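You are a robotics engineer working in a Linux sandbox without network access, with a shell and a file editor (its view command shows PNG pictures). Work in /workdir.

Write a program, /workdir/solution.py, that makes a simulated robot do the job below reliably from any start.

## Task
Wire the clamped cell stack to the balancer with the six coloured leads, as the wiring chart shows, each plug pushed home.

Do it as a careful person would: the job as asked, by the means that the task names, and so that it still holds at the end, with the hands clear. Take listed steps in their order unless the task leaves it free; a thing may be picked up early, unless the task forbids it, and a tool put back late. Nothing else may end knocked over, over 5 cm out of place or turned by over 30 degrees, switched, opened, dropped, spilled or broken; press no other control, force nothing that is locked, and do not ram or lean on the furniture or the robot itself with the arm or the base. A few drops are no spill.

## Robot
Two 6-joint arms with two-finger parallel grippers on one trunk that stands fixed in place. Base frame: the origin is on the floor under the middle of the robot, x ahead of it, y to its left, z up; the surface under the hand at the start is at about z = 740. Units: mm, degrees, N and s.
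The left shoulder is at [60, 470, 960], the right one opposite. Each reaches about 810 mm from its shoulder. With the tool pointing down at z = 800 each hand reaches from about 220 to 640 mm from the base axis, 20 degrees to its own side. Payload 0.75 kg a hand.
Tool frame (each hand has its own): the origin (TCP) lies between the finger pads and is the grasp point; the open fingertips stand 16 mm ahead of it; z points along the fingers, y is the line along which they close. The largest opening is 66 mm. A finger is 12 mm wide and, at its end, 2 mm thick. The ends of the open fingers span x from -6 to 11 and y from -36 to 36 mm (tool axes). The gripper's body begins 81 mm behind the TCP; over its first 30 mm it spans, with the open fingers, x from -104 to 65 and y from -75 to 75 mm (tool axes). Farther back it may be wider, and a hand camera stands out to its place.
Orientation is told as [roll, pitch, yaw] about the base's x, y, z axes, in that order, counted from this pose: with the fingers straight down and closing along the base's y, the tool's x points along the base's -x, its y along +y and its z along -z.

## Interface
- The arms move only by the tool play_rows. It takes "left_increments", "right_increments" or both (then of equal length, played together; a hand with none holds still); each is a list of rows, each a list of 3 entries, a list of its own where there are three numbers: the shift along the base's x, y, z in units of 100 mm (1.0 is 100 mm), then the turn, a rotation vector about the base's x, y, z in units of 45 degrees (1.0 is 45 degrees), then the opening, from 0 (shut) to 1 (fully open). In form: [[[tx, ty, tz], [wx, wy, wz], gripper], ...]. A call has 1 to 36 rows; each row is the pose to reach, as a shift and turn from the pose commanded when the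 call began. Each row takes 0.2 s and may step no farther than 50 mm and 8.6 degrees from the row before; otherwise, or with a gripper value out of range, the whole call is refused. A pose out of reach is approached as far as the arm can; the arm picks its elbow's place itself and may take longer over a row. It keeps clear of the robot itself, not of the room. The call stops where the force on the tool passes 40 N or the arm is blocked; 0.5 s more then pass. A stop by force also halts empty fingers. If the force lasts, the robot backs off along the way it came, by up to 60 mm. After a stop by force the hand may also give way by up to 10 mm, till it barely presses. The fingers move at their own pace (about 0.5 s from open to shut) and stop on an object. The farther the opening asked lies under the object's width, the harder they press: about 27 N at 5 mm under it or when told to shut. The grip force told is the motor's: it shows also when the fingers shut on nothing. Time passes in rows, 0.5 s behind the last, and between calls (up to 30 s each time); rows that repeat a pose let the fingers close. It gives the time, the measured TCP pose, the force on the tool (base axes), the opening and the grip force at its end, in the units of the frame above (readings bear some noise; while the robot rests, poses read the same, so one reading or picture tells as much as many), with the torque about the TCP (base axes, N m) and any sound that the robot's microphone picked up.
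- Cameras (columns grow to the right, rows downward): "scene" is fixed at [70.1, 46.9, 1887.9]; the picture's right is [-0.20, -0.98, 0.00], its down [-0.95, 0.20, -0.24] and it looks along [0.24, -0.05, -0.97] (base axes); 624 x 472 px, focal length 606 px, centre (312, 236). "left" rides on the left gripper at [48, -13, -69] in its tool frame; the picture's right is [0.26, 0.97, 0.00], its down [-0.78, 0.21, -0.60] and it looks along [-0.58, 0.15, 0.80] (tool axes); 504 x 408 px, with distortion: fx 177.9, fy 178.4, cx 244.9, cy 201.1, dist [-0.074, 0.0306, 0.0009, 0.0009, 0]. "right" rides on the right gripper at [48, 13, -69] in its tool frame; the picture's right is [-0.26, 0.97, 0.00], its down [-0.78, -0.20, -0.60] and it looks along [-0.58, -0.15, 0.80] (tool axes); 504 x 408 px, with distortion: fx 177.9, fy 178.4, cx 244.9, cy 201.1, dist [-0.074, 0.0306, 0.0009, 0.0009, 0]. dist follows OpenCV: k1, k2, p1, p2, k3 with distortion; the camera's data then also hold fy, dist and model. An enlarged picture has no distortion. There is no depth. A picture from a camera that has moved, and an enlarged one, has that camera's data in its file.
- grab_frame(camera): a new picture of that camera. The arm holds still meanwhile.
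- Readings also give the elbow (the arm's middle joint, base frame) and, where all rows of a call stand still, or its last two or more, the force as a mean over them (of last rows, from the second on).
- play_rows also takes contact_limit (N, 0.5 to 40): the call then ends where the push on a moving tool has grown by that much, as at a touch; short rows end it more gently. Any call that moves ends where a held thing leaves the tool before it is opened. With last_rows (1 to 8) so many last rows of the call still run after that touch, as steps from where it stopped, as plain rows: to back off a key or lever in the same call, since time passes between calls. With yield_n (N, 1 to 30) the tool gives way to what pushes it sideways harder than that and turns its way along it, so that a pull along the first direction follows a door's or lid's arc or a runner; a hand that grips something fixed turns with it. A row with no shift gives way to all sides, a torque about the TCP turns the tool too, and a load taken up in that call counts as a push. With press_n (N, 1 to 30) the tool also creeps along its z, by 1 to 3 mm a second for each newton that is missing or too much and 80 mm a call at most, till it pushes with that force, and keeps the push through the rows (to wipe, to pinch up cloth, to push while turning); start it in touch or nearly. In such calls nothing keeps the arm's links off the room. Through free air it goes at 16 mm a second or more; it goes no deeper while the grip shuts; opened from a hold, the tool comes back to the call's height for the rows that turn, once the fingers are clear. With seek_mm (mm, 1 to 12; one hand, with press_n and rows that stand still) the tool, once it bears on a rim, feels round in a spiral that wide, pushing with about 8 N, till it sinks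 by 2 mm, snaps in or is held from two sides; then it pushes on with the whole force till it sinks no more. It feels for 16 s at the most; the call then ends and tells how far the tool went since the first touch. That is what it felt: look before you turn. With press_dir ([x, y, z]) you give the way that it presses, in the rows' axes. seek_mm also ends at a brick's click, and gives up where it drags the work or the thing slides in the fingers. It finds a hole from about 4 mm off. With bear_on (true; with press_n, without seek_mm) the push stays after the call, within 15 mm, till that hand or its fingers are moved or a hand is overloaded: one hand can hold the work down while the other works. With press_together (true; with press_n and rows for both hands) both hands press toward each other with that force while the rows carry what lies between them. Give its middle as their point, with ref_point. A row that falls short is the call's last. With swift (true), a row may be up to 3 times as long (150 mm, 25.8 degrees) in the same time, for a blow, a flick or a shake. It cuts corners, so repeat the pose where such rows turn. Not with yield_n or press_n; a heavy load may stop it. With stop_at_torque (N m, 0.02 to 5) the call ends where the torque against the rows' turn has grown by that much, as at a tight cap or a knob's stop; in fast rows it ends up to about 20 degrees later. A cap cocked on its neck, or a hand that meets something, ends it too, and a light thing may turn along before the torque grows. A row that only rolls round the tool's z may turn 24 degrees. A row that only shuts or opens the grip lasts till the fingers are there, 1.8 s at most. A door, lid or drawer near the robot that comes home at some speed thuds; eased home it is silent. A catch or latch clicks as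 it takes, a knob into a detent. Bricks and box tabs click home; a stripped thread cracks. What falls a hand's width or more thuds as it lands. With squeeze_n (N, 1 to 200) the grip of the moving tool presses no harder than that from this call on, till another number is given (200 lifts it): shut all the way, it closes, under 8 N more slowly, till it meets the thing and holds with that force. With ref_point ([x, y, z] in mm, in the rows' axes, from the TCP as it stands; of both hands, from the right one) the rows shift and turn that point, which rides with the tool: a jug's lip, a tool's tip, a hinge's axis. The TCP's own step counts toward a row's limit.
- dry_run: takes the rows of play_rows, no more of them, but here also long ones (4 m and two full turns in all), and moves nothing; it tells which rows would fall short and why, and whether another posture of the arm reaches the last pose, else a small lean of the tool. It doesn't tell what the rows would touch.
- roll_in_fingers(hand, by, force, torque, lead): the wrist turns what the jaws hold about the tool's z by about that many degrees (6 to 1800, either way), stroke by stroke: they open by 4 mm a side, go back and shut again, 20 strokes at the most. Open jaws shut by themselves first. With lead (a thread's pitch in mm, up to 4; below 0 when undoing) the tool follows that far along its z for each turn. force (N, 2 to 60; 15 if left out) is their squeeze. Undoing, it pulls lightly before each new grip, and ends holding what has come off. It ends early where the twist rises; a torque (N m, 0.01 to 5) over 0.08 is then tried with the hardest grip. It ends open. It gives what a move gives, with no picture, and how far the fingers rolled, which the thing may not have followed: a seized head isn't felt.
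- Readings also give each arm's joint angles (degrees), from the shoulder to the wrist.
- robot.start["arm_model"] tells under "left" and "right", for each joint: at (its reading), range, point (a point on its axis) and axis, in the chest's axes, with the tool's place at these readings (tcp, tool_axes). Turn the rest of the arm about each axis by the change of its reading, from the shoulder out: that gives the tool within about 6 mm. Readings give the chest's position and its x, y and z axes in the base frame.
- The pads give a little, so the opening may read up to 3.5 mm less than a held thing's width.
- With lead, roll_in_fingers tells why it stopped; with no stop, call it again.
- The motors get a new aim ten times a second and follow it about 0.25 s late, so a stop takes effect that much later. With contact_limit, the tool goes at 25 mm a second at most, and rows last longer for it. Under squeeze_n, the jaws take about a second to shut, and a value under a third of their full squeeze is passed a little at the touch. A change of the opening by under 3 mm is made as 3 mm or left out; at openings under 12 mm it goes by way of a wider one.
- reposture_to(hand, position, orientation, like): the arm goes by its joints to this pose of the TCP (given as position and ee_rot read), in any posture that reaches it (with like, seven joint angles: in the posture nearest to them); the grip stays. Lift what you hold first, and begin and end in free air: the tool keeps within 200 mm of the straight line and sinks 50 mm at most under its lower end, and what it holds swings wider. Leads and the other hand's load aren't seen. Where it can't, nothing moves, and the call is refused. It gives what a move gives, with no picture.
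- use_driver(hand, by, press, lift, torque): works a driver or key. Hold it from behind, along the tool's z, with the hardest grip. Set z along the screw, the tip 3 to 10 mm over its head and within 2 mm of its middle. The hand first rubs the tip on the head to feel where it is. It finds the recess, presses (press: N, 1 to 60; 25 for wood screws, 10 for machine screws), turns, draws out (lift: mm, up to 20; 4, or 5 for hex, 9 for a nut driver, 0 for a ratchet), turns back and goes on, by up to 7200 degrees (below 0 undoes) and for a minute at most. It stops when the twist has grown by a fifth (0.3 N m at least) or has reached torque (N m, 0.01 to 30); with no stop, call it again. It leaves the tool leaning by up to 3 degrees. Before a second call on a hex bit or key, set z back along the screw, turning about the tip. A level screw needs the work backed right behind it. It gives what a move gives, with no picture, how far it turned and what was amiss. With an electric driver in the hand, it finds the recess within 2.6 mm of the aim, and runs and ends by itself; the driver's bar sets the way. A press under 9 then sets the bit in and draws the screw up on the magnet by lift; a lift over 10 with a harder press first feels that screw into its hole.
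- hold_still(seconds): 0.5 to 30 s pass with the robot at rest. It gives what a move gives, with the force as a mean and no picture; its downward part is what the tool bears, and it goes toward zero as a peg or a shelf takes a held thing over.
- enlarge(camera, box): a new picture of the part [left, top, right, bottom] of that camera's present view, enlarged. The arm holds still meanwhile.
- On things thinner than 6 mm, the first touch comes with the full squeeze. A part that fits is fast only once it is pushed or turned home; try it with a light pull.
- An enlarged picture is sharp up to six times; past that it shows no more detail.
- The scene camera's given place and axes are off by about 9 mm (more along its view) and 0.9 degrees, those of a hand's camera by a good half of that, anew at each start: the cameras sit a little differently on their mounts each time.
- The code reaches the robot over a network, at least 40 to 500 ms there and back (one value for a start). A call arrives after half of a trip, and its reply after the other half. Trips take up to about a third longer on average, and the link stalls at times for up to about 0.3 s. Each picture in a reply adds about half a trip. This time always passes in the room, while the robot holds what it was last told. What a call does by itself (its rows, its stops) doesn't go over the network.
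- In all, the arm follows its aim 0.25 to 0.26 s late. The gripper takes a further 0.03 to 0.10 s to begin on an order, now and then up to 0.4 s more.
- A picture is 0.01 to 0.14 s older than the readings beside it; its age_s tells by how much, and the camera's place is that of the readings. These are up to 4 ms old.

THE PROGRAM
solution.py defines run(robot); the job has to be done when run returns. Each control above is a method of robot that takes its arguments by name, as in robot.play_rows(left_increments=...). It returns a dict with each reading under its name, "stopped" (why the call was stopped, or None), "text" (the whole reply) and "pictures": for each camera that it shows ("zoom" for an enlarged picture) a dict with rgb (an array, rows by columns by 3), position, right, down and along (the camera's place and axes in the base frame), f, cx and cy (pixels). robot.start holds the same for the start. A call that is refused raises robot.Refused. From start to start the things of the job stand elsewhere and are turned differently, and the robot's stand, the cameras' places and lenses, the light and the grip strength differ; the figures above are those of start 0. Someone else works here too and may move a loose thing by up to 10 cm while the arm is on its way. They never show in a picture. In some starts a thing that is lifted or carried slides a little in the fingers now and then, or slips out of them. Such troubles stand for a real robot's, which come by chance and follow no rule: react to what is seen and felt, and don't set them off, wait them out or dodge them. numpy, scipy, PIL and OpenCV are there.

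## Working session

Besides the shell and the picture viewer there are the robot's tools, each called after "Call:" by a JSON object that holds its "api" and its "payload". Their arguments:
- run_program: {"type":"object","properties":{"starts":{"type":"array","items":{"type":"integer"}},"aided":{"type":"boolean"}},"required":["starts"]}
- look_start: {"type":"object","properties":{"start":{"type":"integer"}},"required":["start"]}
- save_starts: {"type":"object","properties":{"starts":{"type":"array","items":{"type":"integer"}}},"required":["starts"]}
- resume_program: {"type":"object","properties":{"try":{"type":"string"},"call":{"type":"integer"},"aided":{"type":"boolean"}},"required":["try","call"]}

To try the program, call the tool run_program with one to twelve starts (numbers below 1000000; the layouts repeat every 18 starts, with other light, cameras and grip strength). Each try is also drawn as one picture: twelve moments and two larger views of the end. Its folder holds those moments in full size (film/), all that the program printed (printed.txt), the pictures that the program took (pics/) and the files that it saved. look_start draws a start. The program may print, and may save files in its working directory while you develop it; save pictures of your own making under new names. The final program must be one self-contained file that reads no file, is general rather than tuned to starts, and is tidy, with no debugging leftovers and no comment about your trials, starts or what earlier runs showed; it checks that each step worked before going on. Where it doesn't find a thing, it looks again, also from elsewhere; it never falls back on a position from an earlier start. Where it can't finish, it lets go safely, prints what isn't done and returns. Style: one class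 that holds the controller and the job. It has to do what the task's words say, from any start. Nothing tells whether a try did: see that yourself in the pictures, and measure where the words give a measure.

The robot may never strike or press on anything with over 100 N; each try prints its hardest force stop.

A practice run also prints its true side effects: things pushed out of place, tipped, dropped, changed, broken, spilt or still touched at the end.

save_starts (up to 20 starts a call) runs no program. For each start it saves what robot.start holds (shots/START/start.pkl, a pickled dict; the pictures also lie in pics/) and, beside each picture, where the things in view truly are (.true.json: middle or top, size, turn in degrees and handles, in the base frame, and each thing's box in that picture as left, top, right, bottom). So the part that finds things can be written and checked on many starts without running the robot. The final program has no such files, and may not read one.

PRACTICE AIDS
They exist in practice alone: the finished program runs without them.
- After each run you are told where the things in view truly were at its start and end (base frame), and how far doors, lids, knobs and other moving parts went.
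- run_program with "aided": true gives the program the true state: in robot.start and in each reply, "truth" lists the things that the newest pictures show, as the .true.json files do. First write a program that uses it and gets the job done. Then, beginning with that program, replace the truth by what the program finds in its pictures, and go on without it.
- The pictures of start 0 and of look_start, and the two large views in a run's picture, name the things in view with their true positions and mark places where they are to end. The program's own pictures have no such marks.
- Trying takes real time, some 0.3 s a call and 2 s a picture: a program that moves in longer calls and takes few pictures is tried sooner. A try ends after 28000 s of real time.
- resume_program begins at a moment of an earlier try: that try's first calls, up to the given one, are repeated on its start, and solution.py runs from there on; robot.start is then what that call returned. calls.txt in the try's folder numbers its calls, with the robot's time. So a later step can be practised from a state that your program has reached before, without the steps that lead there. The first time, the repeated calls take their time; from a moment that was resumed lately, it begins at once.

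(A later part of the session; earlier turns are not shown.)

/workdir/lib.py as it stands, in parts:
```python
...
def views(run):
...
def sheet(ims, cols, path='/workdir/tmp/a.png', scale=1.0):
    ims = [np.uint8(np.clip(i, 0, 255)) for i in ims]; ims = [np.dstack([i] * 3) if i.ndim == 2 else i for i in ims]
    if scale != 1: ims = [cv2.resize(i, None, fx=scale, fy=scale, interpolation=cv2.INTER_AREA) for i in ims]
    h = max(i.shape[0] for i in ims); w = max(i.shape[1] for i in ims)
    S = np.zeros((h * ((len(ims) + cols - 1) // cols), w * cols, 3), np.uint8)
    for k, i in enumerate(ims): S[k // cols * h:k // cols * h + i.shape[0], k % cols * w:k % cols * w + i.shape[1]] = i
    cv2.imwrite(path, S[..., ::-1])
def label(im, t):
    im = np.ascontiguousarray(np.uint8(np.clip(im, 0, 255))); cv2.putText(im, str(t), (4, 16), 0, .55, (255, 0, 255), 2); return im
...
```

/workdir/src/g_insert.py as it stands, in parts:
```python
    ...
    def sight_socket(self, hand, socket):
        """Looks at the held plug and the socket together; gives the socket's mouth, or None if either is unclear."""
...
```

```bash
cd /workdir; cat > lg.sh <<'E'
#!/bin/bash
# lg.sh RUN [lo hi]: condensed log
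awk -v lo=${2:-0} -v hi=${3:-99999} '{ if (match($0, /\[[0-9]+/)) n = substr($0, RSTART + 1, RLENGTH - 1) + 0; if ($1 == "thread") n = last; last = n; if (n >= lo && n <= hi) print }' runs/$1/out.txt | grep -v "approach\|press\[\|meeting_point\|offer\[" | grep -v "check_hold.*True\|sight_socket.*\*" | cut -c1-${W:-150} | sed 's/stopped in row//; s/the force on the tool passed its limit/FORCE/; s/(the readings.*//'
E
chmod +x lg.sh; ./lg.sh 027_start2 | head -230
```

```text
search True 67
search True 70
MARK blue call 70 t 99.9
[70-73] aim[] -> * c49 right op28 lean0 st-3 at [  54. -368. -118.] az-180 lit87
[73-80] close_on['right'] -> True op 11.9 miss [-0.2  0.5  1.9]
[82-83] hoist['right'] -> True 
[70-83] fetch['blue'] -> True 
    [91] hanging110 [20.  3. -8.] tilt 1
    [93] hanging50 [-4. -3.  1.] tilt 1
    [96] hanging50 [-2. -0.  1.] tilt 2
[96-102] close_on['left'] -> True op 11.9 miss [-0.6 -1.3  0.8]
[84-103] catch['left'] -> True 
[105-109] change_over['right'] -> None 
    [118] hanging110 [13. -6. -6.] tilt 22
    [120] hanging50 [0. 2. 1.] tilt 22
[120-126] close_on['right'] -> True op 11.9 miss [-1.3  0.7  0.5]
[111-127] catch['right'] -> True 
   thread B3 True az150 q[ 59.  44.  69. -47.  30.  63.] tip [  2.9  -0.9 -11.7] tilt [ 0.6 -1.2]
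   [149] heard: snap
[146-150] press_home['left'] -> True z 118.5 F[ 4.7 -4.8  7.5]
[131-153] connect['left'] -> True 
   thread 4 False az-45 q[  23.   44.   81.   45.   82. -131.] tip [-2.2 -1.9 -1.4] tilt [-0.4  0.9]
[169-170] draw_out['right', '4'] -> True 
   thread 4 True az-45 q[  23.   45.   83.   46.   79. -133.] tip [  0.6  -0.4 -12.2] tilt [1.1 1.3]
   [184] heard: snap
[183-185] press_home['right'] -> True z 43.3 F[2.3 2.1 5.4]
[154-188] connect['right'] -> True 
[70-188] wire['blue'] -> True 
MARK red call 189 t 277.8
[189-192] aim[] -> * c10 right op28 lean44 st0 at [ -91. -422. -119.] az-168 lit14
[192-198] close_on['right'] -> True op 11.9 miss [ 0.3 -0.4  1.6]
[200-202] hoist['right'] -> True 
[189-202] fetch['red'] -> True 
    [210] hanging110 [15. 21. -9.] tilt 1
    [212] hanging50 [-4. -3.  3.] tilt 2
[212-220] close_on['left'] -> False op 45.1 miss [ -0.4  -0.2 -50.3]
    [221] hanging50 [ 3. -1.  2.] tilt 2
    [223] hanging50 [ 0. -1.  0.] tilt 2
[223-229] close_on['left'] -> True op 11.9 miss [-2.7 -0.8  0.2]
[203-230] catch['left'] -> True 
   thread B4 True az90 q[ 47.  41.  73.  56.  40. -83.] tip [  1.   -1.9 -12.1] tilt [ 1.1 -0.6]
   [259] heard: snap
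[254-260] press_home['left'] -> True z 117.8 F[-0.7 -2.9  9.6]
[234-263] connect['left'] -> True 
   thread 5 False az-30 q[  20.   48.   75.   35.   92. -141.] tip [-1.7 -0.8 -1.7] tilt [0.8 1.8]
[286-287] draw_out['right', '5'] -> True 
   thread 5 False az-45 q[  18.   42.   86.   42.   81. -136.] tip [-1.8 -1.4 -1.6] tilt [0.5 0.5]
[301-302] draw_out['right', '5'] -> True 
   thread 5 False az-15 q[  24.   52.   65.   26.  101. -147.] tip [-2.  -1.4 -1.2] tilt [0.9 0.9]
[317-318] draw_out['right', '5'] -> True 
   thread 5 True az-75 q[  14.   34.  107.   61.   60. -135.] tip [  1.1   0.5 -10.9] tilt [-0.  2.]
   [337] heard: snap
[336-338] press_home['right'] -> True z 42.5 F[2.1 1.5 6.5]
[264-341] connect['right'] -> True 
[189-341] wire['red'] -> True 
MARK yellow call 342 t 487.9
[342-345] aim[] -> * c18 right op28 lean40 st0 at [  26. -446. -118.] az-175 lit18
[345-351] close_on['right'] -> True op 11.9 miss [-0.7 -1.4 -0.2]
[353-354] hoist['right'] -> True 
[342-354] fetch['yellow'] -> True 
    [362] hanging110 [ 21.  21. -15.] tilt 5
    [364] hanging50 [-3. -2.  2.] tilt 1
[364-372] close_on['left'] -> True op 11.9 miss [-1.1 -0.2  2.3]
[355-373] catch['left'] -> True 
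   thread B1 True az75 q[ 33.  42.  73.  57.  58. -99.] tip [  1.   -2.2 -12.3] tilt [1.3 0.1]
[395-401] press_home['left'] -> False z 115.2 F[ 0.5 -3.4 10.6]
   [404] STOP  6 (left hand): FORCE at 40 N 
[401-405] draw_out['left', 'B1'] -> True 
   thread B1 False az75 q[ 33.  42.  69.  51.  61. -91.] tip [-1.4 -1.8  4.9] tilt [-0.  -1.1]
[414-415] draw_out['left', 'B1'] -> True 
[377-415] connect['left'] -> False 
[415-419] change_over['left'] -> None 
    [428] hanging110 [ 29.  20. -16.] tilt 9
    [430] hanging50 [-9. -3.  5.] tilt 11
[430-436] close_on['left'] -> True op 11.9 miss [-0.7 -1.4  0.1]
[421-437] catch['left'] -> True 
   thread B1 True az180 q[ 60.  39.  78. -58.  52.  95.] tip [  2.6   0.5 -11.3] tilt [ 0.4 -0.4]
   [459] heard: snap
[458-460] press_home['left'] -> True z 120.9 F[ 5.3 -5.   7.7]
[441-463] connect['left'] -> True 
   thread 2 True az-60 q[  13.   47.   81.   50.   78. -132.] tip [  1.   -0.4 -10.6] tilt [0.5 2.9]
[481-487] press_home['right'] -> False z 39.4 F[8.8 2.6 7.8]
[487-489] draw_out['right', '2'] -> True 
[491-491] check_hold['right'] -> False lean40.7 corner[-3.3 -0.4  0.8] yaw0.0 roll-0.8 op11.8
[490-491] sight_socket['right', '2'] -> None fmt TypeError("unsupported operand type(s) for -: 'NoneType' and 'float'")
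   thread 2 False az-60 q[  13.   39.   82.   48.   81. -124.] tip [ 0.4 -0.8 44.3] tilt [-0.1  0.3]
[492-492] check_hold['right'] -> False lean40.7 corner[-3.3 -0.4  0.8] yaw0.0 roll-0.8 op11.8
[491-492] sight_socket['right', '2'] -> None fmt TypeError("unsupported operand type(s) for -: 'NoneType' and 'float'")
[492-492] draw_out['right', '2'] -> True 
[495-495] check_hold['right'] -> False lean40.7 corner[-3.3 -0.4  0.8] yaw0.0 roll-0.8 op11.8
[494-495] sight_socket['right', '2'] -> None fmt TypeError("unsupported operand type(s) for -: 'NoneType' and 'float'")
   thread 2 False az-90 q[  14.   26.  106.   64.   54. -118.] tip [-1.8  1.4 46.2] tilt [-0.1 -0.1]
[496-496] check_hold['right'] -> False lean40.7 corner[-3.3 -0.4  0.8] yaw0.0 roll-0.8 op11.8
[495-496] sight_socket['right', '2'] -> None fmt TypeError("unsupported operand type(s) for -: 'NoneType' and 'float'")
[496-496] draw_out['right', '2'] -> True 
[499-499] check_hold['right'] -> False lean40.7 corner[-3.3 -0.4  0.8] yaw0.0 roll-0.8 op11.8
[498-499] sight_socket['right', '2'] -> None fmt TypeError("unsupported operand type(s) for -: 'NoneType' and 'float'")
   thread 2 False az-30 q[  18.   55.   51.   37.  108. -131.] tip [ 0.5 -1.6 44.3] tilt [-0.2 -0. ]
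[500-500] check_hold['right'] -> False lean40.7 corner[-3.3 -0.4  0.8] yaw0.0 roll-0.8 op11.8
[499-500] sight_socket['right', '2'] -> None fmt TypeError("unsupported operand type(s) for -: 'NoneType' and 'float'")
[500-500] draw_out['right', '2'] -> True 
[503-503] check_hold['right'] -> False lean40.7 corner[-3.3 -0.4  0.8] yaw0.0 roll-0.8 op11.8
[502-503] sight_socket['right', '2'] -> None fmt TypeError("unsupported operand type(s) for -: 'NoneType' and 'float'")
   thread 2 False az-120 q[  21.   17.  123.   95.   28. -122.] tip [-2.2  1.5 42.9] tilt [-0.3 -0.1]
[504-504] check_hold['right'] -> False lean40.7 corner[-3.3 -0.4  0.8] yaw0.0 roll-0.8 op11.8
[503-504] sight_socket['right', '2'] -> None fmt TypeError("unsupported operand type(s) for -: 'NoneType' and 'float'")
[504-504] draw_out['right', '2'] -> True 
[464-504] connect['right'] -> False 
[506-512] close_on['left'] -> True op 11.9 miss [-1.4 -0.3  0.6]
   [514] heard: pop
[512-514] draw_out['left', 'B1'] -> True 
[504-515] unplug['left', 'yellow'] -> None 
[515-519] change_over['right'] -> None 
    [528] hanging110 [ 14. -12.  -5.] tilt 29
    [531] hanging50 [0. 1. 1.] tilt 26
[531-537] close_on['right'] -> True op 11.8 miss [-0.7  0.5 -0.2]
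[521-538] catch['right'] -> True 
   thread B1 True az75 q[  31.   43.   71.   59.   62. -102.] tip [ 1.  -0.4 -9.8] tilt [ 0.6 -1.7]
   [557] heard: snap
[556-558] press_home['left'] -> True z 121.6 F[ 9.5 -7.6  8.1]
[542-561] connect['left'] -> True 
   thread 2 True az-45 q[  17.   49.   73.   40.   84. -132.] tip [  0.4  -0.  -12.9] tilt [0.8 1.5]
   [584] heard: snap
[583-585] press_home['right'] -> True z 42.6 F[1.8 2.2 6.4]
[562-588] connect['right'] -> True 
[342-588] wire['yellow'] -> True 
MARK black call 589 t 867.0
[589-592] aim[] -> * c50 left op28 lean0 st-3 at [ -12.  173. -118.] az163 lit0
[592-598] close_on['left'] -> True op 11.8 miss [-0.4 -0.3 -0.3]
[600-602] hoist['left'] -> True 
[589-602] fetch['black'] -> True 
    [610] hanging110 [ 12. -14.  -8.] tilt 3
    [612] hanging50 [-4.  1.  1.] tilt 2
[612-618] close_on['right'] -> True op 11.8 miss [ 0.2 -0.7  3.5]
[603-619] catch['right'] -> True 
[621-625] change_over['left'] -> None 
    [634] hanging110 [-3.  4. -1.] tilt 14
    [636] hanging50 [-3. -4.  3.] tilt 20
    [638] hanging50 [-1.  1.  1.] tilt 16
[638-647] close_on['left'] -> True op 11.8 miss [1.7 0.9 1.1]
    [652] hanging50 [ 1. -1.  0.] tilt 20
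[652-659] close_on['left'] -> True op 11.8 miss [-1.2 -0.1  0.2]
[627-660] catch['left'] -> True 
   thread B0 True az60 q[  34.   42.   74.   56.   71. -110.] tip [ 0.2 -1.1 -9.8] tilt [-0.1 -1.6]
   [679] heard: snap
[678-680] press_home['left'] -> True z 120.9 F[ 4.4 -4.9  7.2]
[664-683] connect['left'] -> True 
   thread 1 True az-30 q[  23.   63.   47.   39.  102. -131.] tip [  0.1  -0.3 -13.2] tilt [1.2 1.2]
   [701] heard: snap
[700-702] press_home['right'] -> True z 42.8 F[7.4 4.2 5.5]
[684-705] connect['right'] -> True 
[589-705] wire['black'] -> True 
MARK green call 706 t 1045.7
[706-709] aim[] -> * c53 left op28 lean0 st-11 at [  31.  286. -116.] az172 lit65
[709-715] close_on['left'] -> True op 11.9 miss [-0.2 -0.3  0.7]
[717-719] hoist['left'] -> True 
[706-719] fetch['green'] -> True 
    [727] hanging110 [ 26. -10.  -4.] tilt 0
    [730] hanging50 [-1.  0.  1.] tilt 1
[730-736] close_on['right'] -> True op 11.9 miss [-0.6  0.   0.1]
[720-737] catch['right'] -> True 
[739-743] change_over['left'] -> None 
    [752] hanging110 [ 38.  23. -15.] tilt 28
    [754] hanging50 [-32.  -6.  20.] tilt 29
    [757] hanging50 [-2. -1.  0.] tilt 36
[757-763] close_on['left'] -> True op 11.8 miss [-0.5 -0.9 -0.2]
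    [768] hanging50 [ 2. -2.  1.] tilt 39
[768-774] close_on['left'] -> True op 11.9 miss [-0.2 -1.  -0.7]
    [779] hanging50 [ 1. -2.  2.] tilt 34
[779-786] close_on['left'] -> True op 11.9 miss [-2.  -2.5  1. ]
[745-787] catch['left'] -> True 
[789-793] change_over['left'] -> None 
    [802] hanging110 [20. 20. -1.] tilt 27
    [804] hanging50 [-8. -3.  6.] tilt 33
[804-811] close_on['left'] -> True op 11.9 miss [-0.7 -0.2  0.7]
[795-812] catch['left'] -> True 
   thread B2 False az180 q[ 70.  42.  71. -61.  64. 100.] tip [1.2 2.1 5. ] tilt [1.3 0.5]
[826-827] draw_out['left', 'B2'] -> True 
[816-827] connect['left'] -> False 
[827-831] change_over['left'] -> None 
    [840] hanging110 [22. 18.  2.] tilt 26
    [842] hanging50 [-6. -3.  4.] tilt 28
[842-849] close_on['left'] -> True op 12.0 miss [-0.1  0.5  1. ]
[833-850] catch['left'] -> True 
   thread B2 True az180 q[ 67.  42.  70. -50.  59.  91.] tip [  2.1   0.8 -11.3] tilt [-3.7 -0.4]
   [871] heard: snap
[870-872] press_home['left'] -> True z 120.3 F[ 4.9 -7.3  8. ]
   [875] STOP  7 (left hand): FORCE at 58 N 
   [877] STOP  2 (left hand): FORCE at 56 N 
[854-878] connect['left'] -> True 
   thread 3 True az-45 q[  11.   48.   76.   39.   86. -137.] tip [  0.    0.3 -13. ] tilt [1.6 0.6]
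   [899] heard: snap
[898-900] press_home['right'] -> True z 42.8 F[4.8 2.  6.5]
[879-903] connect['right'] -> True 
   [904] STOP  2 (left hand): FORCE at 50 N 
   [906] STOP  2 (left hand): FORCE at 48 N 
[706-907] wire['green'] -> True 
MARK white call 908 t 1338.5
   [909] STOP  12 (left hand): FORCE at 40 N 
   [911] STOP  5 (left hand): FORCE at 41 N 
[908-912] aim[] -> None None
   [913] heard: pop
   [914] STOP  5 (left hand): the arm was blocked; the commanded pose is now the measured one
[912-914] aim[] -> None None
   [915] STOP  23 (left hand): FORCE at 40 N 
   [917] heard: pop
[914-919] aim[] -> * c63 left op19 lean25 st20 at [ -95.  198. -115.] az-155 lit98
[919-926] close_on['left'] -> True op 12.0 miss [-0.2  0.1  2.6]
[927-928] check_hold['left'] -> False lean25.0 corner[-2.8  0.  20.9] yaw0.0 roll0.0 op12.0
[928-930] hoist['left'] -> True 
[908-930] fetch['white'] -> True 
    [938] hanging110 None
    [945] hanging110 [ 9. -8. -0.] tilt 4
    [947] hanging50 [-2.  1.  0.] tilt 3
[947-954] close_on['right'] -> True op 11.9 miss [-0.5  0.   0.5]
[931-955] catch['right'] -> True 
[957-961] change_over['left'] -> None 
    [971] hanging110 [-1.  4. -2.] tilt 12
    [973] hanging50 [-1. -0.  2.] tilt 12
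[973-979] close_on['left'] -> True op 11.8 miss [0.8 0.4 0.4]
[964-980] catch['left'] -> True 
   thread T True az90 q[ 39.  41.  73.  52.  44. -82.] tip [  1.2  -0.8 -11.2] tilt [1.2 1.1]
   [1003] heard: snap
[1002-1004] press_home['left'] -> True z 121.3 F[ 2.9 -3.2  8.3]
   [1007] STOP  2 (left hand): FORCE at 40 N 
   [1009] STOP  3 (left hand): FORCE at 40 N 
[984-1010] connect['left'] -> True 
   thread 6 False az-75 q[   8.   32.  108.   57.   67. -138.] tip [-2.4 -2.  -1.3] tilt [-0.3  2.5]
[1028-1029] draw_out['right', '6'] -> True 
   thread 6 True az-75 q[   9.   32.  110.   58.   61. -137.] tip [  1.2  -0.2 -13.3] tilt [0.8 0.6]
```

```bash
cd /workdir && for s in 0 3; do echo "=== $s"; W=118 ./lg.sh 027_start$s | grep -v "hanging\|hoist\|fetch\|close_on.*True\|heard: snap\|catch.*True\|draw_out.*True\|wire" | sed 's/q\[[^]]*\]//; s/  */ /g'; done
```

```text
=== 0
search True 65
search True 70
MARK blue call 70 t 97.0
[70-73] aim[] -> * c50 right op28 lean0 st-3 at [-100. -265. -117.] az-169 lit9
[103-107] change_over['right'] -> None 
 thread B3 True az75 tip [ 1.4 -1. -9.5] tilt [ 0.8 -1.5]
[144-146] press_home['left'] -> True z 121.7 F[ 8.1 -8.6 7.1]
[129-149] connect['left'] -> True 
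 thread 4 True az-30 tip [ -0.6 -0.5 -12.6] tilt [0.1 0.9]
[168-170] press_home['right'] -> True z 43.7 F[7.8 4.8 6. ]
[150-173] connect['right'] -> True 
MARK red call 174 t 255.9
[174-177] aim[] -> * c11 right op28 lean44 st0 at [ 48. -393. -116.] az164 lit18
 [211] STOP 20 (left hand): FORCE at 40 N 
 thread B4 True az60 tip [ 1.7 -1.4 -10.6] tilt [ 0.5 -0.9]
[226-228] press_home['left'] -> True z 121.2 F[ 7.3 -9.6 6.3]
 [231] STOP 6 (left hand): FORCE at 48 N 
 [233] STOP 3 (left hand): FORCE at 40 N 
[212-234] connect['left'] -> True 
 thread 5 True az-15 tip [ -0.8 -0.6 -11.1] tilt [ 3.5 -0.2]
[249-251] press_home['right'] -> True z 43.8 F[7.3 4. 6.3]
[235-255] connect['right'] -> True 
 [256] STOP 3 (left hand): FORCE at 40 N 
 [258] STOP 3 (left hand): FORCE at 40 N 
MARK yellow call 260 t 382.3
 [261] STOP 3 (left hand): FORCE at 40 N 
 [263] STOP 3 (left hand): FORCE at 40 N 
[260-267] aim[] -> None None
 [268] STOP 3 (left hand): FORCE at 40 N 
 [270] STOP 3 (left hand): FORCE at 40 N 
[267-273] refind['yellow'] -> True 
 [274] STOP 3 (left hand): FORCE at 40 N 
 [276] STOP 3 (left hand): FORCE at 40 N 
[273-280] aim[] -> * c11 right op28 lean44 st0 at [ -18. -443. -116.] az-166 lit17
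 [291] STOP 3 (left hand): FORCE at 40 N 
 [293] STOP 3 (left hand): FORCE at 40 N 
[319-319] check_hold['left'] -> False lean39.1 corner[-6.5 -0.1 -1.2] yaw0.0 roll2.0 op12.0
[318-319] sight_socket['left', 'B1'] -> None fmt TypeError("unsupported operand type(s) for -: 'NoneType' and 'float'"
 thread B1 False az-150 tip [ 1.3 0.4 44.7] tilt [0.5 0.3]
 thread B1 True az60 tip [ 1.6 -1.7 -8.8] tilt [ 1. -1.4]
[335-337] press_home['left'] -> True z 122.1 F[ 6.3 -4.5 7.3]
[316-340] connect['left'] -> True 
 thread 2 True az-45 tip [ 0.2 -1.7 -12. ] tilt [-0.2 0.1]
[359-361] press_home['right'] -> True z 44.5 F[8.6 3.9 5.8]
[341-364] connect['right'] -> True 
MARK black call 365 t 532.8
[365-368] aim[] -> * c10 left op28 lean44 st0 at [-109. 184. -116.] az-158 lit12
[398-402] change_over['left'] -> None 
[423-427] change_over['right'] -> None 
 thread B0 True az-135 tip [ 1.3 0.1 -11.1] tilt [1.1 0. ]
[467-469] press_home['left'] -> True z 121.0 F[ 5.5 -11.8 4.6]
[452-472] connect['left'] -> True 
 thread 1 True az-30 tip [ -0.5 -0.7 -10.5] tilt [-0.7 1.5]
[492-498] press_home['right'] -> False z 45.3 F[0. 2.3 6.1]
 thread 1 True az-30 tip [ -0.3 -0.5 -12.5] tilt [0.5 0.5]
[520-526] press_home['right'] -> False z 44.9 F[0.3 0.9 7.1]
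[530-531] sight_socket['right', '1'] -> None fmt TypeError("unsupported operand type(s) for -: 'NoneType' and 'float'"
 thread 1 False az-90 tip [-1.5 1. 53.5] tilt [-0.3 -1.2]
[531-532] sight_socket['right', '1'] -> None fmt TypeError("unsupported operand type(s) for -: 'NoneType' and 'float'"
 thread 1 False az-90 tip [-1. -0.6 5.7] tilt [0.1 0.2]
[473-543] connect['right'] -> False 
 [555] heard: pop
[543-557] unplug['left', 'black'] -> None 
[557-561] change_over['right'] -> None 
[582-586] change_over['left'] -> None 
 thread B0 True az-135 tip [ 1.4 0.4 -11.9] tilt [ 1.1 -0.5]
[623-625] press_home['left'] -> True z 121.0 F[ 4.1 -11.4 5.8]
[609-628] connect['left'] -> True 
 thread 1 True az-30 tip [ -0.8 -0.7 -11.2] tilt [-0.2 1.1]
[643-649] press_home['right'] -> False z 44.6 F[6.1 4.4 7.6]
 [652] STOP 2 (right hand): FORCE at 40 N 
 [653] STOP 8 (right hand): FORCE at 40 N 
[649-653] draw_out['right', '1'] -> False 
 thread 1 True az-30 tip [ -0.1 -0.6 -12.5] tilt [1. 0.5]
[670-672] press_home['right'] -> True z 43.5 F[4.4 3.1 6.7]
[629-675] connect['right'] -> True 
MARK green call 676 t 1012.3
[676-679] aim[] -> * c11 left op28 lean44 st0 at [ -4. 341. -118.] az-169 lit13
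 thread B2 True az-165 tip [ 1.7 -0.8 -10.5] tilt [ 1.8 -1.4]
[733-735] press_home['left'] -> True z 120.7 F[ 4.1 -7.8 6.8]
[716-738] connect['left'] -> True 
 thread 3 True az-30 tip [ -0.3 -0.9 -12.4] tilt [0.1 0.8]
[760-762] press_home['right'] -> True z 44.2 F[6. 3.4 5.5]
[739-765] connect['right'] -> True 
MARK white call 766 t 1137.5
[766-769] aim[] -> * c19 left op28 lean44 st0 at [ -34. 251. -116.] az-165 lit12
[819-820] sight_socket['left', 'T'] -> None fmt TypeError("unsupported operand type(s) for -: 'NoneType' and 'float'")
 thread T False az180 tip [ 3.1 0.8 42.1] tilt [4. 1.3]
[820-821] sight_socket['left', 'T'] -> None fmt TypeError("unsupported operand type(s) for -: 'NoneType' and 'float'")
[830-830] check_hold['left'] -> False lean48.4 corner[-9.5 0.1 0.3] yaw0.3 roll-0.9 op12.0
[829-830] sight_socket['left', 'T'] -> None fmt TypeError("unsupported operand type(s) for -: 'NoneType' and 'float'")
 thread T True az180 tip [ 0.9 -0.6 -5.2] tilt [ 0.5 -2. ]
[835-841] press_home['left'] -> False z 124.2 F[ 2.9 -5.1 10.4]
 [844] STOP 6 (left hand): FORCE at 40 N 
[841-845] draw_out['left', 'T'] -> False 
 [846] STOP 2 (left hand): FORCE at 40 N 
 [848] STOP 3 (left hand): FORCE at 40 N 
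 thread T False az105 tip [-13.7 2.2 -2.9] tilt [-6.4 -0.4]
[850-850] check_hold['left'] -> False lean48.4 corner[-9.5 0.1 0.3] yaw0.3 roll-0.9 op12.2
[849-850] sight_socket['left', 'T'] -> None fmt TypeError("unsupported operand type(s) for -: 'NoneType' and 'float'")
 [853] STOP 5 (left hand): the held thing left the tool; the commanded pose is now the measured one
[850-853] draw_out['left', 'T'] -> False 
[817-853] connect['left'] -> False 
[853-853] change_over['left'] -> None 
 thread T True az180 tip [ 1.1 0. -9.8] tilt [ 0.6 -1.3]
[934-940] press_home['left'] -> False z 123.4 F[ 4.4 -4.7 7. ]
 thread T False az180 tip [ 1.8 0.2 -1.9] tilt [7.8 1.4]
[961-961] check_hold['left'] -> False lean50.0 corner[-6.8 0.1 1.5] yaw-1.0 roll1.9 op12.0
[960-961] sight_socket['left', 'T'] -> None fmt TypeError("unsupported operand type(s) for -: 'NoneType' and 'float'")
 thread T True az90 tip [ 1.5 -0.9 -9.7] tilt [2.2 0.4]
[976-982] press_home['left'] -> False z 122.4 F[ 2.7 -3.5 9. ]
[987-987] check_hold['left'] -> False lean42.6 corner[-6.8 -0.2 2.4] yaw-0.6 roll0.5 op12.0
[986-987] sight_socket['left', 'T'] -> None fmt TypeError("unsupported operand type(s) for -: 'NoneType' and 'float'")
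 thread T False az180 tip [-2.6 -1.5 39. ] tilt [-0. 0.7]
[988-988] check_hold['left'] -> False lean42.6 corner[-6.8 -0.2 2.4] yaw-0.6 roll0.5 op12.0
[987-988] sight_socket['left', 'T'] -> None fmt TypeError("unsupported operand type(s) for -: 'NoneType' and 'float'")
[991-991] check_hold['left'] -> False lean42.6 corner[-6.8 -0.2 2.4] yaw-0.6 roll0.5 op12.0
[990-991] sight_socket['left', 'T'] -> None fmt TypeError("unsupported operand type(s) for -: 'NoneType' and 'float'")
 thread T False az90 tip [ 2.4 4. 35.6] tilt [-1.1 0.6]
[992-992] check_hold['left'] -> False lean42.6 corner[-6.8 -0.2 2.4] yaw-0.6 roll0.5 op12.0
[991-992] sight_socket['left', 'T'] -> None fmt TypeError("unsupported operand type(s) for -: 'NoneType' and 'float'")
[920-992] connect['left'] -> False 
[992-996] change_over['left'] -> None 
[1007-1015] close_on['left'] -> False op 45.0 miss [ -0.2 -0.6 -49.9]
[1016-1025] close_on['left'] -> False op 45.0 miss [ -0.4 -0.5 -48.5]
[1026-1033] close_on['left'] -> False op 45.0 miss [ -1.7 -0.3 -50.1]
[1034-1043] close_on['left'] -> False op 45.0 miss [ -0.2 -1.5 -49.3]
[1044-1052] close_on['left'] -> False op 45.0 miss [ -0.6 -1. -51.3]
[1063-1074] close_on['left'] -> False op 44.8 miss [ 3.1 0.8 -52.4]
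[1075-1084] close_on['left'] -> False op 44.8 miss [ 2.3 1.4 -52.1]
[1085-1094] close_on['left'] -> False op 44.8 miss [ 0.6 -0.3 -51.3]
[1095-1104] close_on['left'] -> False op 44.8 miss [ 2.3 0.8 -52.9]
[1105-1113] close_on['left'] -> False op 44.8 miss [ 0.7 2.3 -50.9]
[1124-1132] close_on['left'] -> False op 44.8 miss [ 3.3 -2.1 -46.6]
[1133-1143] close_on['left'] -> False op 44.6 miss [ 3.6 -0.3 -51. ]
[1144-1157] close_on['left'] -> False op 44.8 miss [ 4.6 -1.6 -50.2]
[1158-1168] close_on['left'] -> False op 44.8 miss [ 2.9 -0.7 -51. ]
[1169-1177] close_on['left'] -> False op 44.6 miss [ 3.6 0.1 -50.9]
[1214-1215] sight_socket['left', 'T'] -> None fmt TypeError("unsupported operand type(s) for -: 'NoneType' and 'float'
 thread T True az90 tip [ 1.2 -1.5 -10. ] tilt [ 0.5 -2.3]
[1221-1223] press_home['left'] -> True z 121.5 F[ 3.8 -4.1 10.3]
[1206-1226] connect['left'] -> True 
 thread 6 True az-60 tip [ -0.1 -0.8 -12.5] tilt [-0.8 1.1]
[1242-1244] press_home['right'] -> True z 43.7 F[0.7 0.9 6.1]
[1227-1247] connect['right'] -> True 
MARK end call 1248 t 1801.7
=== 3
search True 67
search True 70
MARK blue call 70 t 94.9
[70-72] aim[] -> * c12 right op28 lean44 st0 at [ -57. -354. -117.] az179 lit15
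 thread B3 True az180 tip [ 1.4 -0.6 -9.8] tilt [1.9 0.7]
[121-123] press_home['left'] -> True z 120.9 F[ 2. -0.3 6.8]
[106-126] connect['left'] -> True 
 thread 4 False az-60 tip [-1.3 -0.2 5.4] tilt [ 2.6 -3.2]
[127-138] connect['right'] -> False 
 [148] heard: pop
[138-149] unplug['left', 'blue'] -> None 
[149-153] change_over['right'] -> None 
[164-172] close_on['right'] -> False op 44.5 miss [ 1.4 1.8 -47.8]
[173-181] close_on['right'] -> False op 44.5 miss [ -1.3 2.5 -50.8]
[182-195] close_on['right'] -> False op 44.5 miss [ 1.8 1.2 -48.2]
[196-204] close_on['right'] -> False op 44.5 miss [ 1.5 1.2 -50.5]
[205-213] close_on['right'] -> False op 44.5 miss [ 0.7 1.3 -48.8]
 thread B3 False az75 tip [-0.3 -1.4 5. ] tilt [ 0.5 -1.2]
[234-246] connect['left'] -> False 
[246-250] change_over['left'] -> None 
[261-269] close_on['left'] -> False op 44.8 miss [ 9. -8. -45.2]
 thread B3 True az180 tip [ 2.3 -0.6 -11.5] tilt [1.7 0.1]
[301-307] press_home['left'] -> False z 115.5 F[ 3.1 -1.8 9.9]
 [310] STOP 8 (left hand): FORCE at 40 N 
[307-311] draw_out['left', 'B3'] -> False 
 [312] STOP 2 (left hand): FORCE at 40 N 
 [314] STOP 3 (left hand): FORCE at 40 N 
 thread B3 False az180 tip [-7.4 1.8 -4.4] tilt [-5.6 3.9]
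 thread B3 False az135 tip [-2.9 1.5 4.2] tilt [-3.2 2.2]
[286-330] connect['left'] -> False 
[330-334] change_over['left'] -> None 
 thread B3 True az75 tip [-0.7 -2.9 -9.6] tilt [ 0.3 -1.8]
[373-375] press_home['left'] -> True z 121.0 F[ 4.4 -3.8 8.8]
[359-378] connect['left'] -> True 
 thread 4 True az-60 tip [-1.4 1.1 -8.6] tilt [1. 2.9]
[399-405] press_home['right'] -> False z 46.0 F[0.9 3.1 8.8]
 thread 4 True az-60 tip [ -1. 0.4 -10.6] tilt [0.6 0.9]
[423-425] press_home['right'] -> True z 44.1 F[3.5 3.4 7.7]
[379-428] connect['right'] -> True 
MARK red call 429 t 603.7
[429-432] aim[] -> * c11 right op28 lean44 st0 at [ -71. -440. -116.] az175 lit18
 thread B4 True az-165 tip [ 1.1 0.2 -10.2] tilt [1.5 0.3]
[478-480] press_home['left'] -> True z 120.8 F[ 5. -7. 7.6]
[463-483] connect['left'] -> True 
 thread 5 True az-45 tip [ -1.7 0.3 -10.4] tilt [-0. 1.]
[502-508] press_home['right'] -> False z 49.2 F[6.3 5.9 7.5]
 thread 5 True az-45 tip [ -1.8 1. -11.7] tilt [0. 0.2]
[528-532] press_home['right'] -> True z 44.0 F[5. 4.5 7.4]
[484-535] connect['right'] -> True 
MARK yellow call 536 t 767.8
[536-539] aim[] -> * c11 right op28 lean44 st0 at [-122. -490. -115.] az170 lit18
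 thread B1 True az60 tip [ -1.1 -1.9 -11.9] tilt [1.9 1.8]
[589-591] press_home['left'] -> True z 121.5 F[ 6.7 -3.9 5.6]
[572-594] connect['left'] -> True 
 thread 2 True az-60 tip [ -1.2 0.8 -10.6] tilt [-0.9 1.4]
[612-618] press_home['right'] -> False z 48.0 F[1.3 3.6 8.3]
 thread 2 True az-60 tip [ -0.6 0.6 -12. ] tilt [1.2 0.5]
[638-640] press_home['right'] -> True z 45.0 F[7.3 4. 8.2]
[595-643] connect['right'] -> True 
MARK black call 644 t 928.4
[644-648] aim[] -> * c50 left op28 lean0 st3 at [-112. 119. -117.] az173 lit8
[677-682] change_over['left'] -> None 
 [708] STOP 17 (left hand): FORCE at 40 N 
[706-710] change_over['right'] -> None 
[712-740] catch['right'] -> False 
[740-749] lay_down['left'] -> None 
[749-778] refind['black'] -> True 
[778-780] aim[] -> * c20 left op28 lean44 st3 at [ 5. 333. -116.] az-121 lit96
[816-820] change_over['left'] -> None 
 thread B0 True az-120 tip [ 0.4 1. -11.1] tilt [ 0.6 -0. ]
[867-869] press_home['left'] -> True z 120.9 F[ 6.2 -10.2 5.4]
[848-872] connect['left'] -> True 
[875-876] sight_socket['right', '1'] -> None fmt TypeError("unsupported operand type(s) for -: 'NoneType' and 'float'"
 thread 1 False az-90 tip [ 1.9 0. 43.2] tilt [ 0.1 -0.4]
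[876-877] sight_socket['right', '1'] -> None fmt TypeError("unsupported operand type(s) for -: 'NoneType' and 'float'"
[878-879] sight_socket['right', '1'] -> None fmt TypeError("unsupported operand type(s) for -: 'NoneType' and 'float'"
 thread 1 False az-90 tip [ 1.1 0.5 44.6] tilt [0.5 1.1]
[879-880] sight_socket['right', '1'] -> None fmt TypeError("unsupported operand type(s) for -: 'NoneType' and 'float'"
[889-889] check_hold['right'] -> False lean39.0 corner[-7.8 0.3 -2.1] yaw-0.1 roll0.5 op11.8
[888-889] sight_socket['right', '1'] -> None fmt TypeError("unsupported operand type(s) for -: 'NoneType' and 'float'"
 thread 1 True az-90 tip [ -0.2 1.2 -11.8] tilt [0.4 0.2]
[895-897] press_home['right'] -> True z 44.2 F[5.6 4.7 8.5]
[873-900] connect['right'] -> True 
MARK green call 901 t 1325.1
[901-904] aim[] -> * c11 left op28 lean44 st0 at [-125. 311. -119.] az-179 lit16
 thread B2 True az-165 tip [ 0.9 -0.3 -9.6] tilt [2.2 0.3]
[955-957] press_home['left'] -> True z 120.9 F[ 3.8 -7. 7.4]
[941-960] connect['left'] -> True 
 thread 3 True az-60 tip [ -0.9 0.8 -10.4] tilt [ 2.8 -3.4]
[982-984] press_home['right'] -> True z 44.6 F[6.2 5.4 5.4]
[961-987] connect['right'] -> True 
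MARK white call 988 t 1444.8
[988-991] aim[] -> * c23 left op28 lean44 st0 at [ -20. 227. -116.] az-150 lit14
[1047-1047] check_hold['left'] -> False lean42.0 corner[-6.8 0.3 1.6] yaw-1.0 roll1.0 op11.8
[1046-1047] sight_socket['left', 'T'] -> None fmt TypeError("unsupported operand type(s) for -: 'NoneType' and 'float'
 thread T True az90 tip [ -0.2 0.2 -10.1] tilt [ 0.1 -1.2]
[1053-1055] press_home['left'] -> True z 122.2 F[ 5.6 -3.3 8.6]
[1038-1058] connect['left'] -> True 
 thread 6 True az-60 tip [ -0.8 0.8 -12.2] tilt [0.5 0.7]
[1076-1078] press_home['right'] -> True z 44.5 F[6.5 2.8 7.4]
[1059-1081] connect['right'] -> True 
MARK end call 1082 t 1582.6
```

```bash
cd /workdir && W=118 ./lg.sh 027_start0 174 300 | head -40; python3 - <<'E'
from lib import *
V=views('027_start0'); ims=[]
for v in V:
    if 196<=v.n<=236 and v.hand=='left' : ims.append(label(v.rgb,'%d %s'%(v.n,v.tag[:14])))
ims=ims[:7]
for f in ('ov_174_blue','ov_260_red'): ims.append(cv2.resize(cv2.imread('runs/027_start0/%s.png'%f)[...,::-1],(504,408)))
sheet(ims,3)
E
```

```text
[174-177] aim[] -> * c11 right op28 lean44 st0 at [  48. -393. -116.] az164 lit18
[177-184] close_on['right'] -> True op 12.0 miss [-0.3  0.4  1. ]
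[186-187] hoist['right'] -> True 
[174-187] fetch['red'] -> True 
    [195] hanging110 [ 7. 19. -4.] tilt 4
    [197] hanging50 [ 0. -0. -1.] tilt 2
[197-207] close_on['left'] -> True op 12.0 miss [-0.6 -1.1  3.8]
[188-208] catch['left'] -> True 
   [211] STOP  20 (left hand): FORCE at 40 N 
   thread B4 True az60 q[  42.   42.   73.   57.   66. -105.] tip [  1.7  -1.4 -10.6] tilt [ 0.5 -0.9]
   [227] heard: snap
[226-228] press_home['left'] -> True z 121.2 F[ 7.3 -9.6  6.3]
   [231] STOP  6 (left hand): FORCE at 48 N 
   [233] STOP  3 (left hand): FORCE at 40 N 
[212-234] connect['left'] -> True 
   thread 5 True az-15 q[  32.   47.   74.   30.   91. -143.] tip [ -0.8  -0.6 -11.1] tilt [ 3.5 -0.2]
   [250] heard: snap
[249-251] press_home['right'] -> True z 43.8 F[7.3 4.  6.3]
[235-255] connect['right'] -> True 
   [256] STOP  3 (left hand): FORCE at 40 N 
   [258] STOP  3 (left hand): FORCE at 40 N 
[174-259] wire['red'] -> True 
MARK yellow call 260 t 382.3
   [261] STOP  3 (left hand): FORCE at 40 N 
   [263] STOP  3 (left hand): FORCE at 40 N 
[260-267] aim[] -> None None
   [268] STOP  3 (left hand): FORCE at 40 N 
   [270] STOP  3 (left hand): FORCE at 40 N 
[267-273] refind['yellow'] -> True 
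   [274] STOP  3 (left hand): FORCE at 40 N 
   [276] STOP  3 (left hand): FORCE at 40 N 
[273-280] aim[] -> * c11 right op28 lean44 st0 at [ -18. -443. -116.] az-166 lit17
[280-286] close_on['right'] -> True op 12.0 miss [-0.4 -0.1 -0. ]
[288-290] hoist['right'] -> True 
[260-290] fetch['yellow'] -> True 
   [291] STOP  3 (left hand): FORCE at 40 N 
   [293] STOP  3 (left hand): FORCE at 40 N 
[295-312] catch['left'] -> True 
[260-364] wire['yellow'] -> True 
MARK black call 365 t 532.8
```

View /workdir/tmp/a.png

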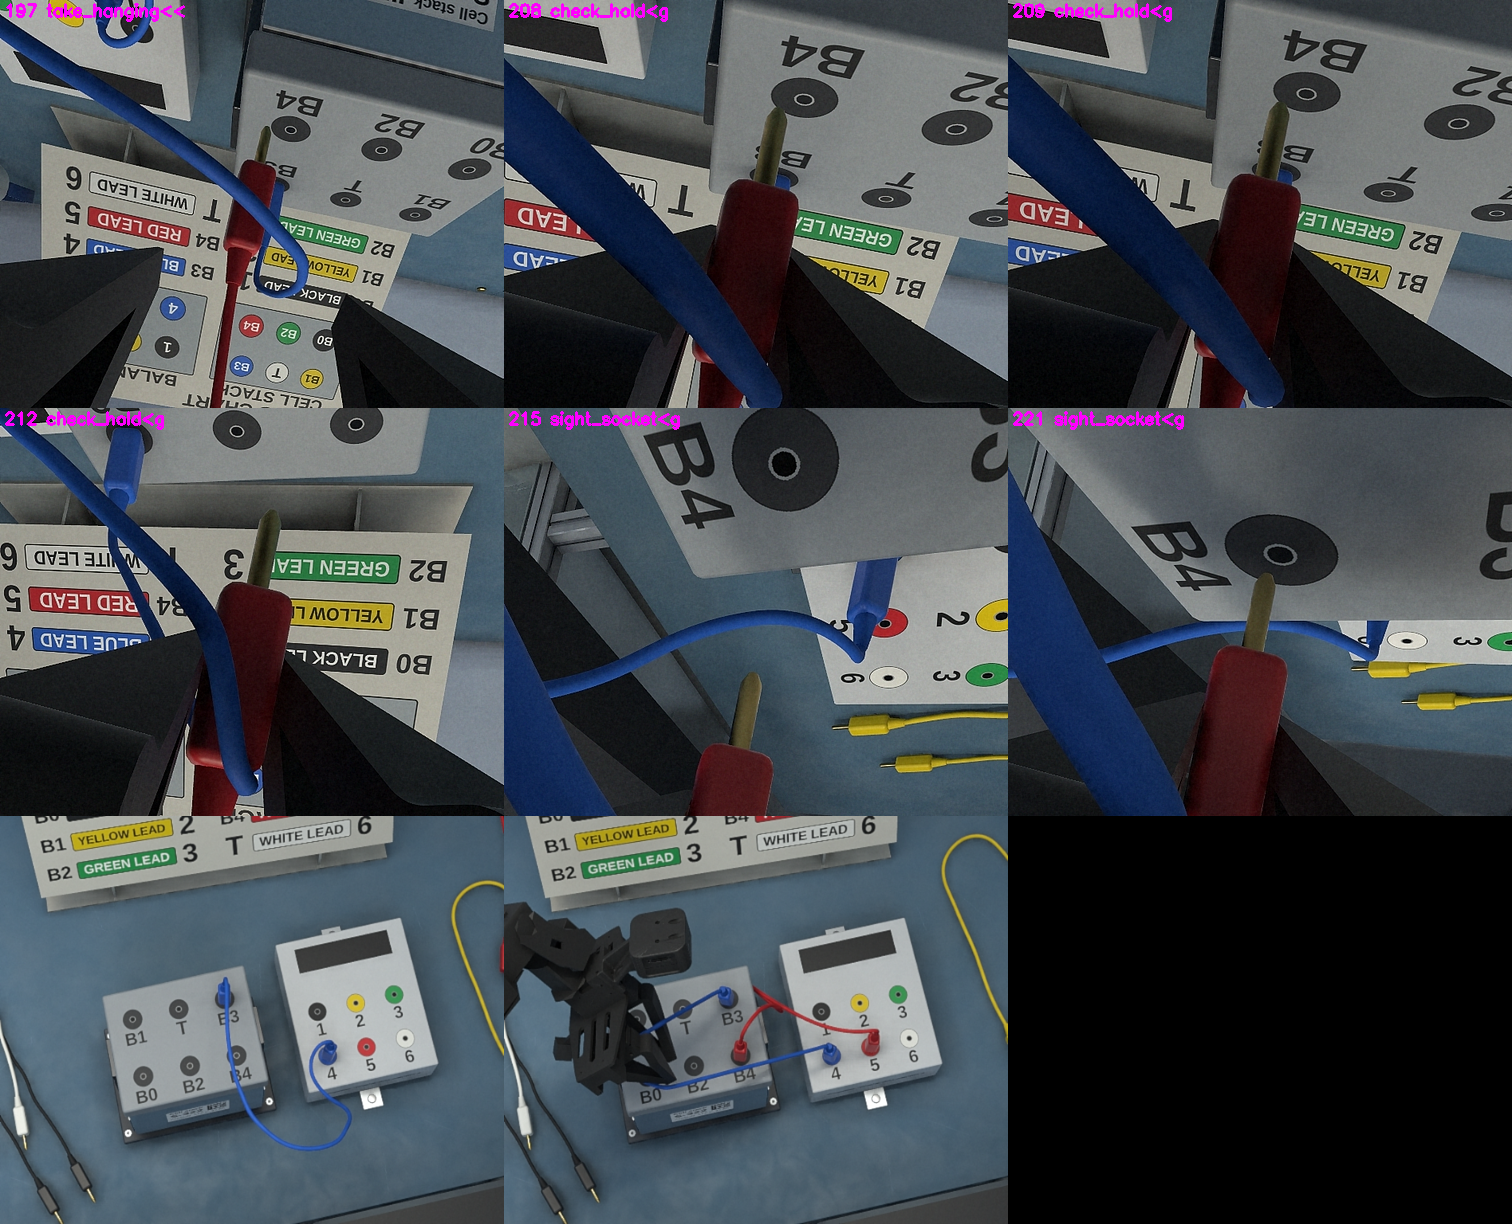

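```bash
cd /workdir && python3 - <<'E'
from lib import *
ims=[]
for s in (0,2,3,6,9,13):
    for c in ('red','black','white'):
        f=glob.glob('runs/027_start%d/ov_*_%s.png'%(s,c))[0]; im=cv2.imread(f)[...,::-1]
        ims.append(label(cv2.resize(im[50:420,80:560],(400,308),interpolation=cv2.INTER_AREA),'%d %s'%(s,c)))
ims=[ims[i*3+j] for j in range(3) for i in range(6)]
sheet([ims[k] for k in (0,1,2,6,7,8,12,13,14,3,4,5,9,10,11,15,16,17)][:9]+[],3,'tmp/a.png')
sheet([ims[k] for k in (0,6,12,3,9,15,1,7,13,4,10,16,2,8,14,5,11,17)],6,'tmp/a.png',0.8)
E
```

```text
(no output)
```

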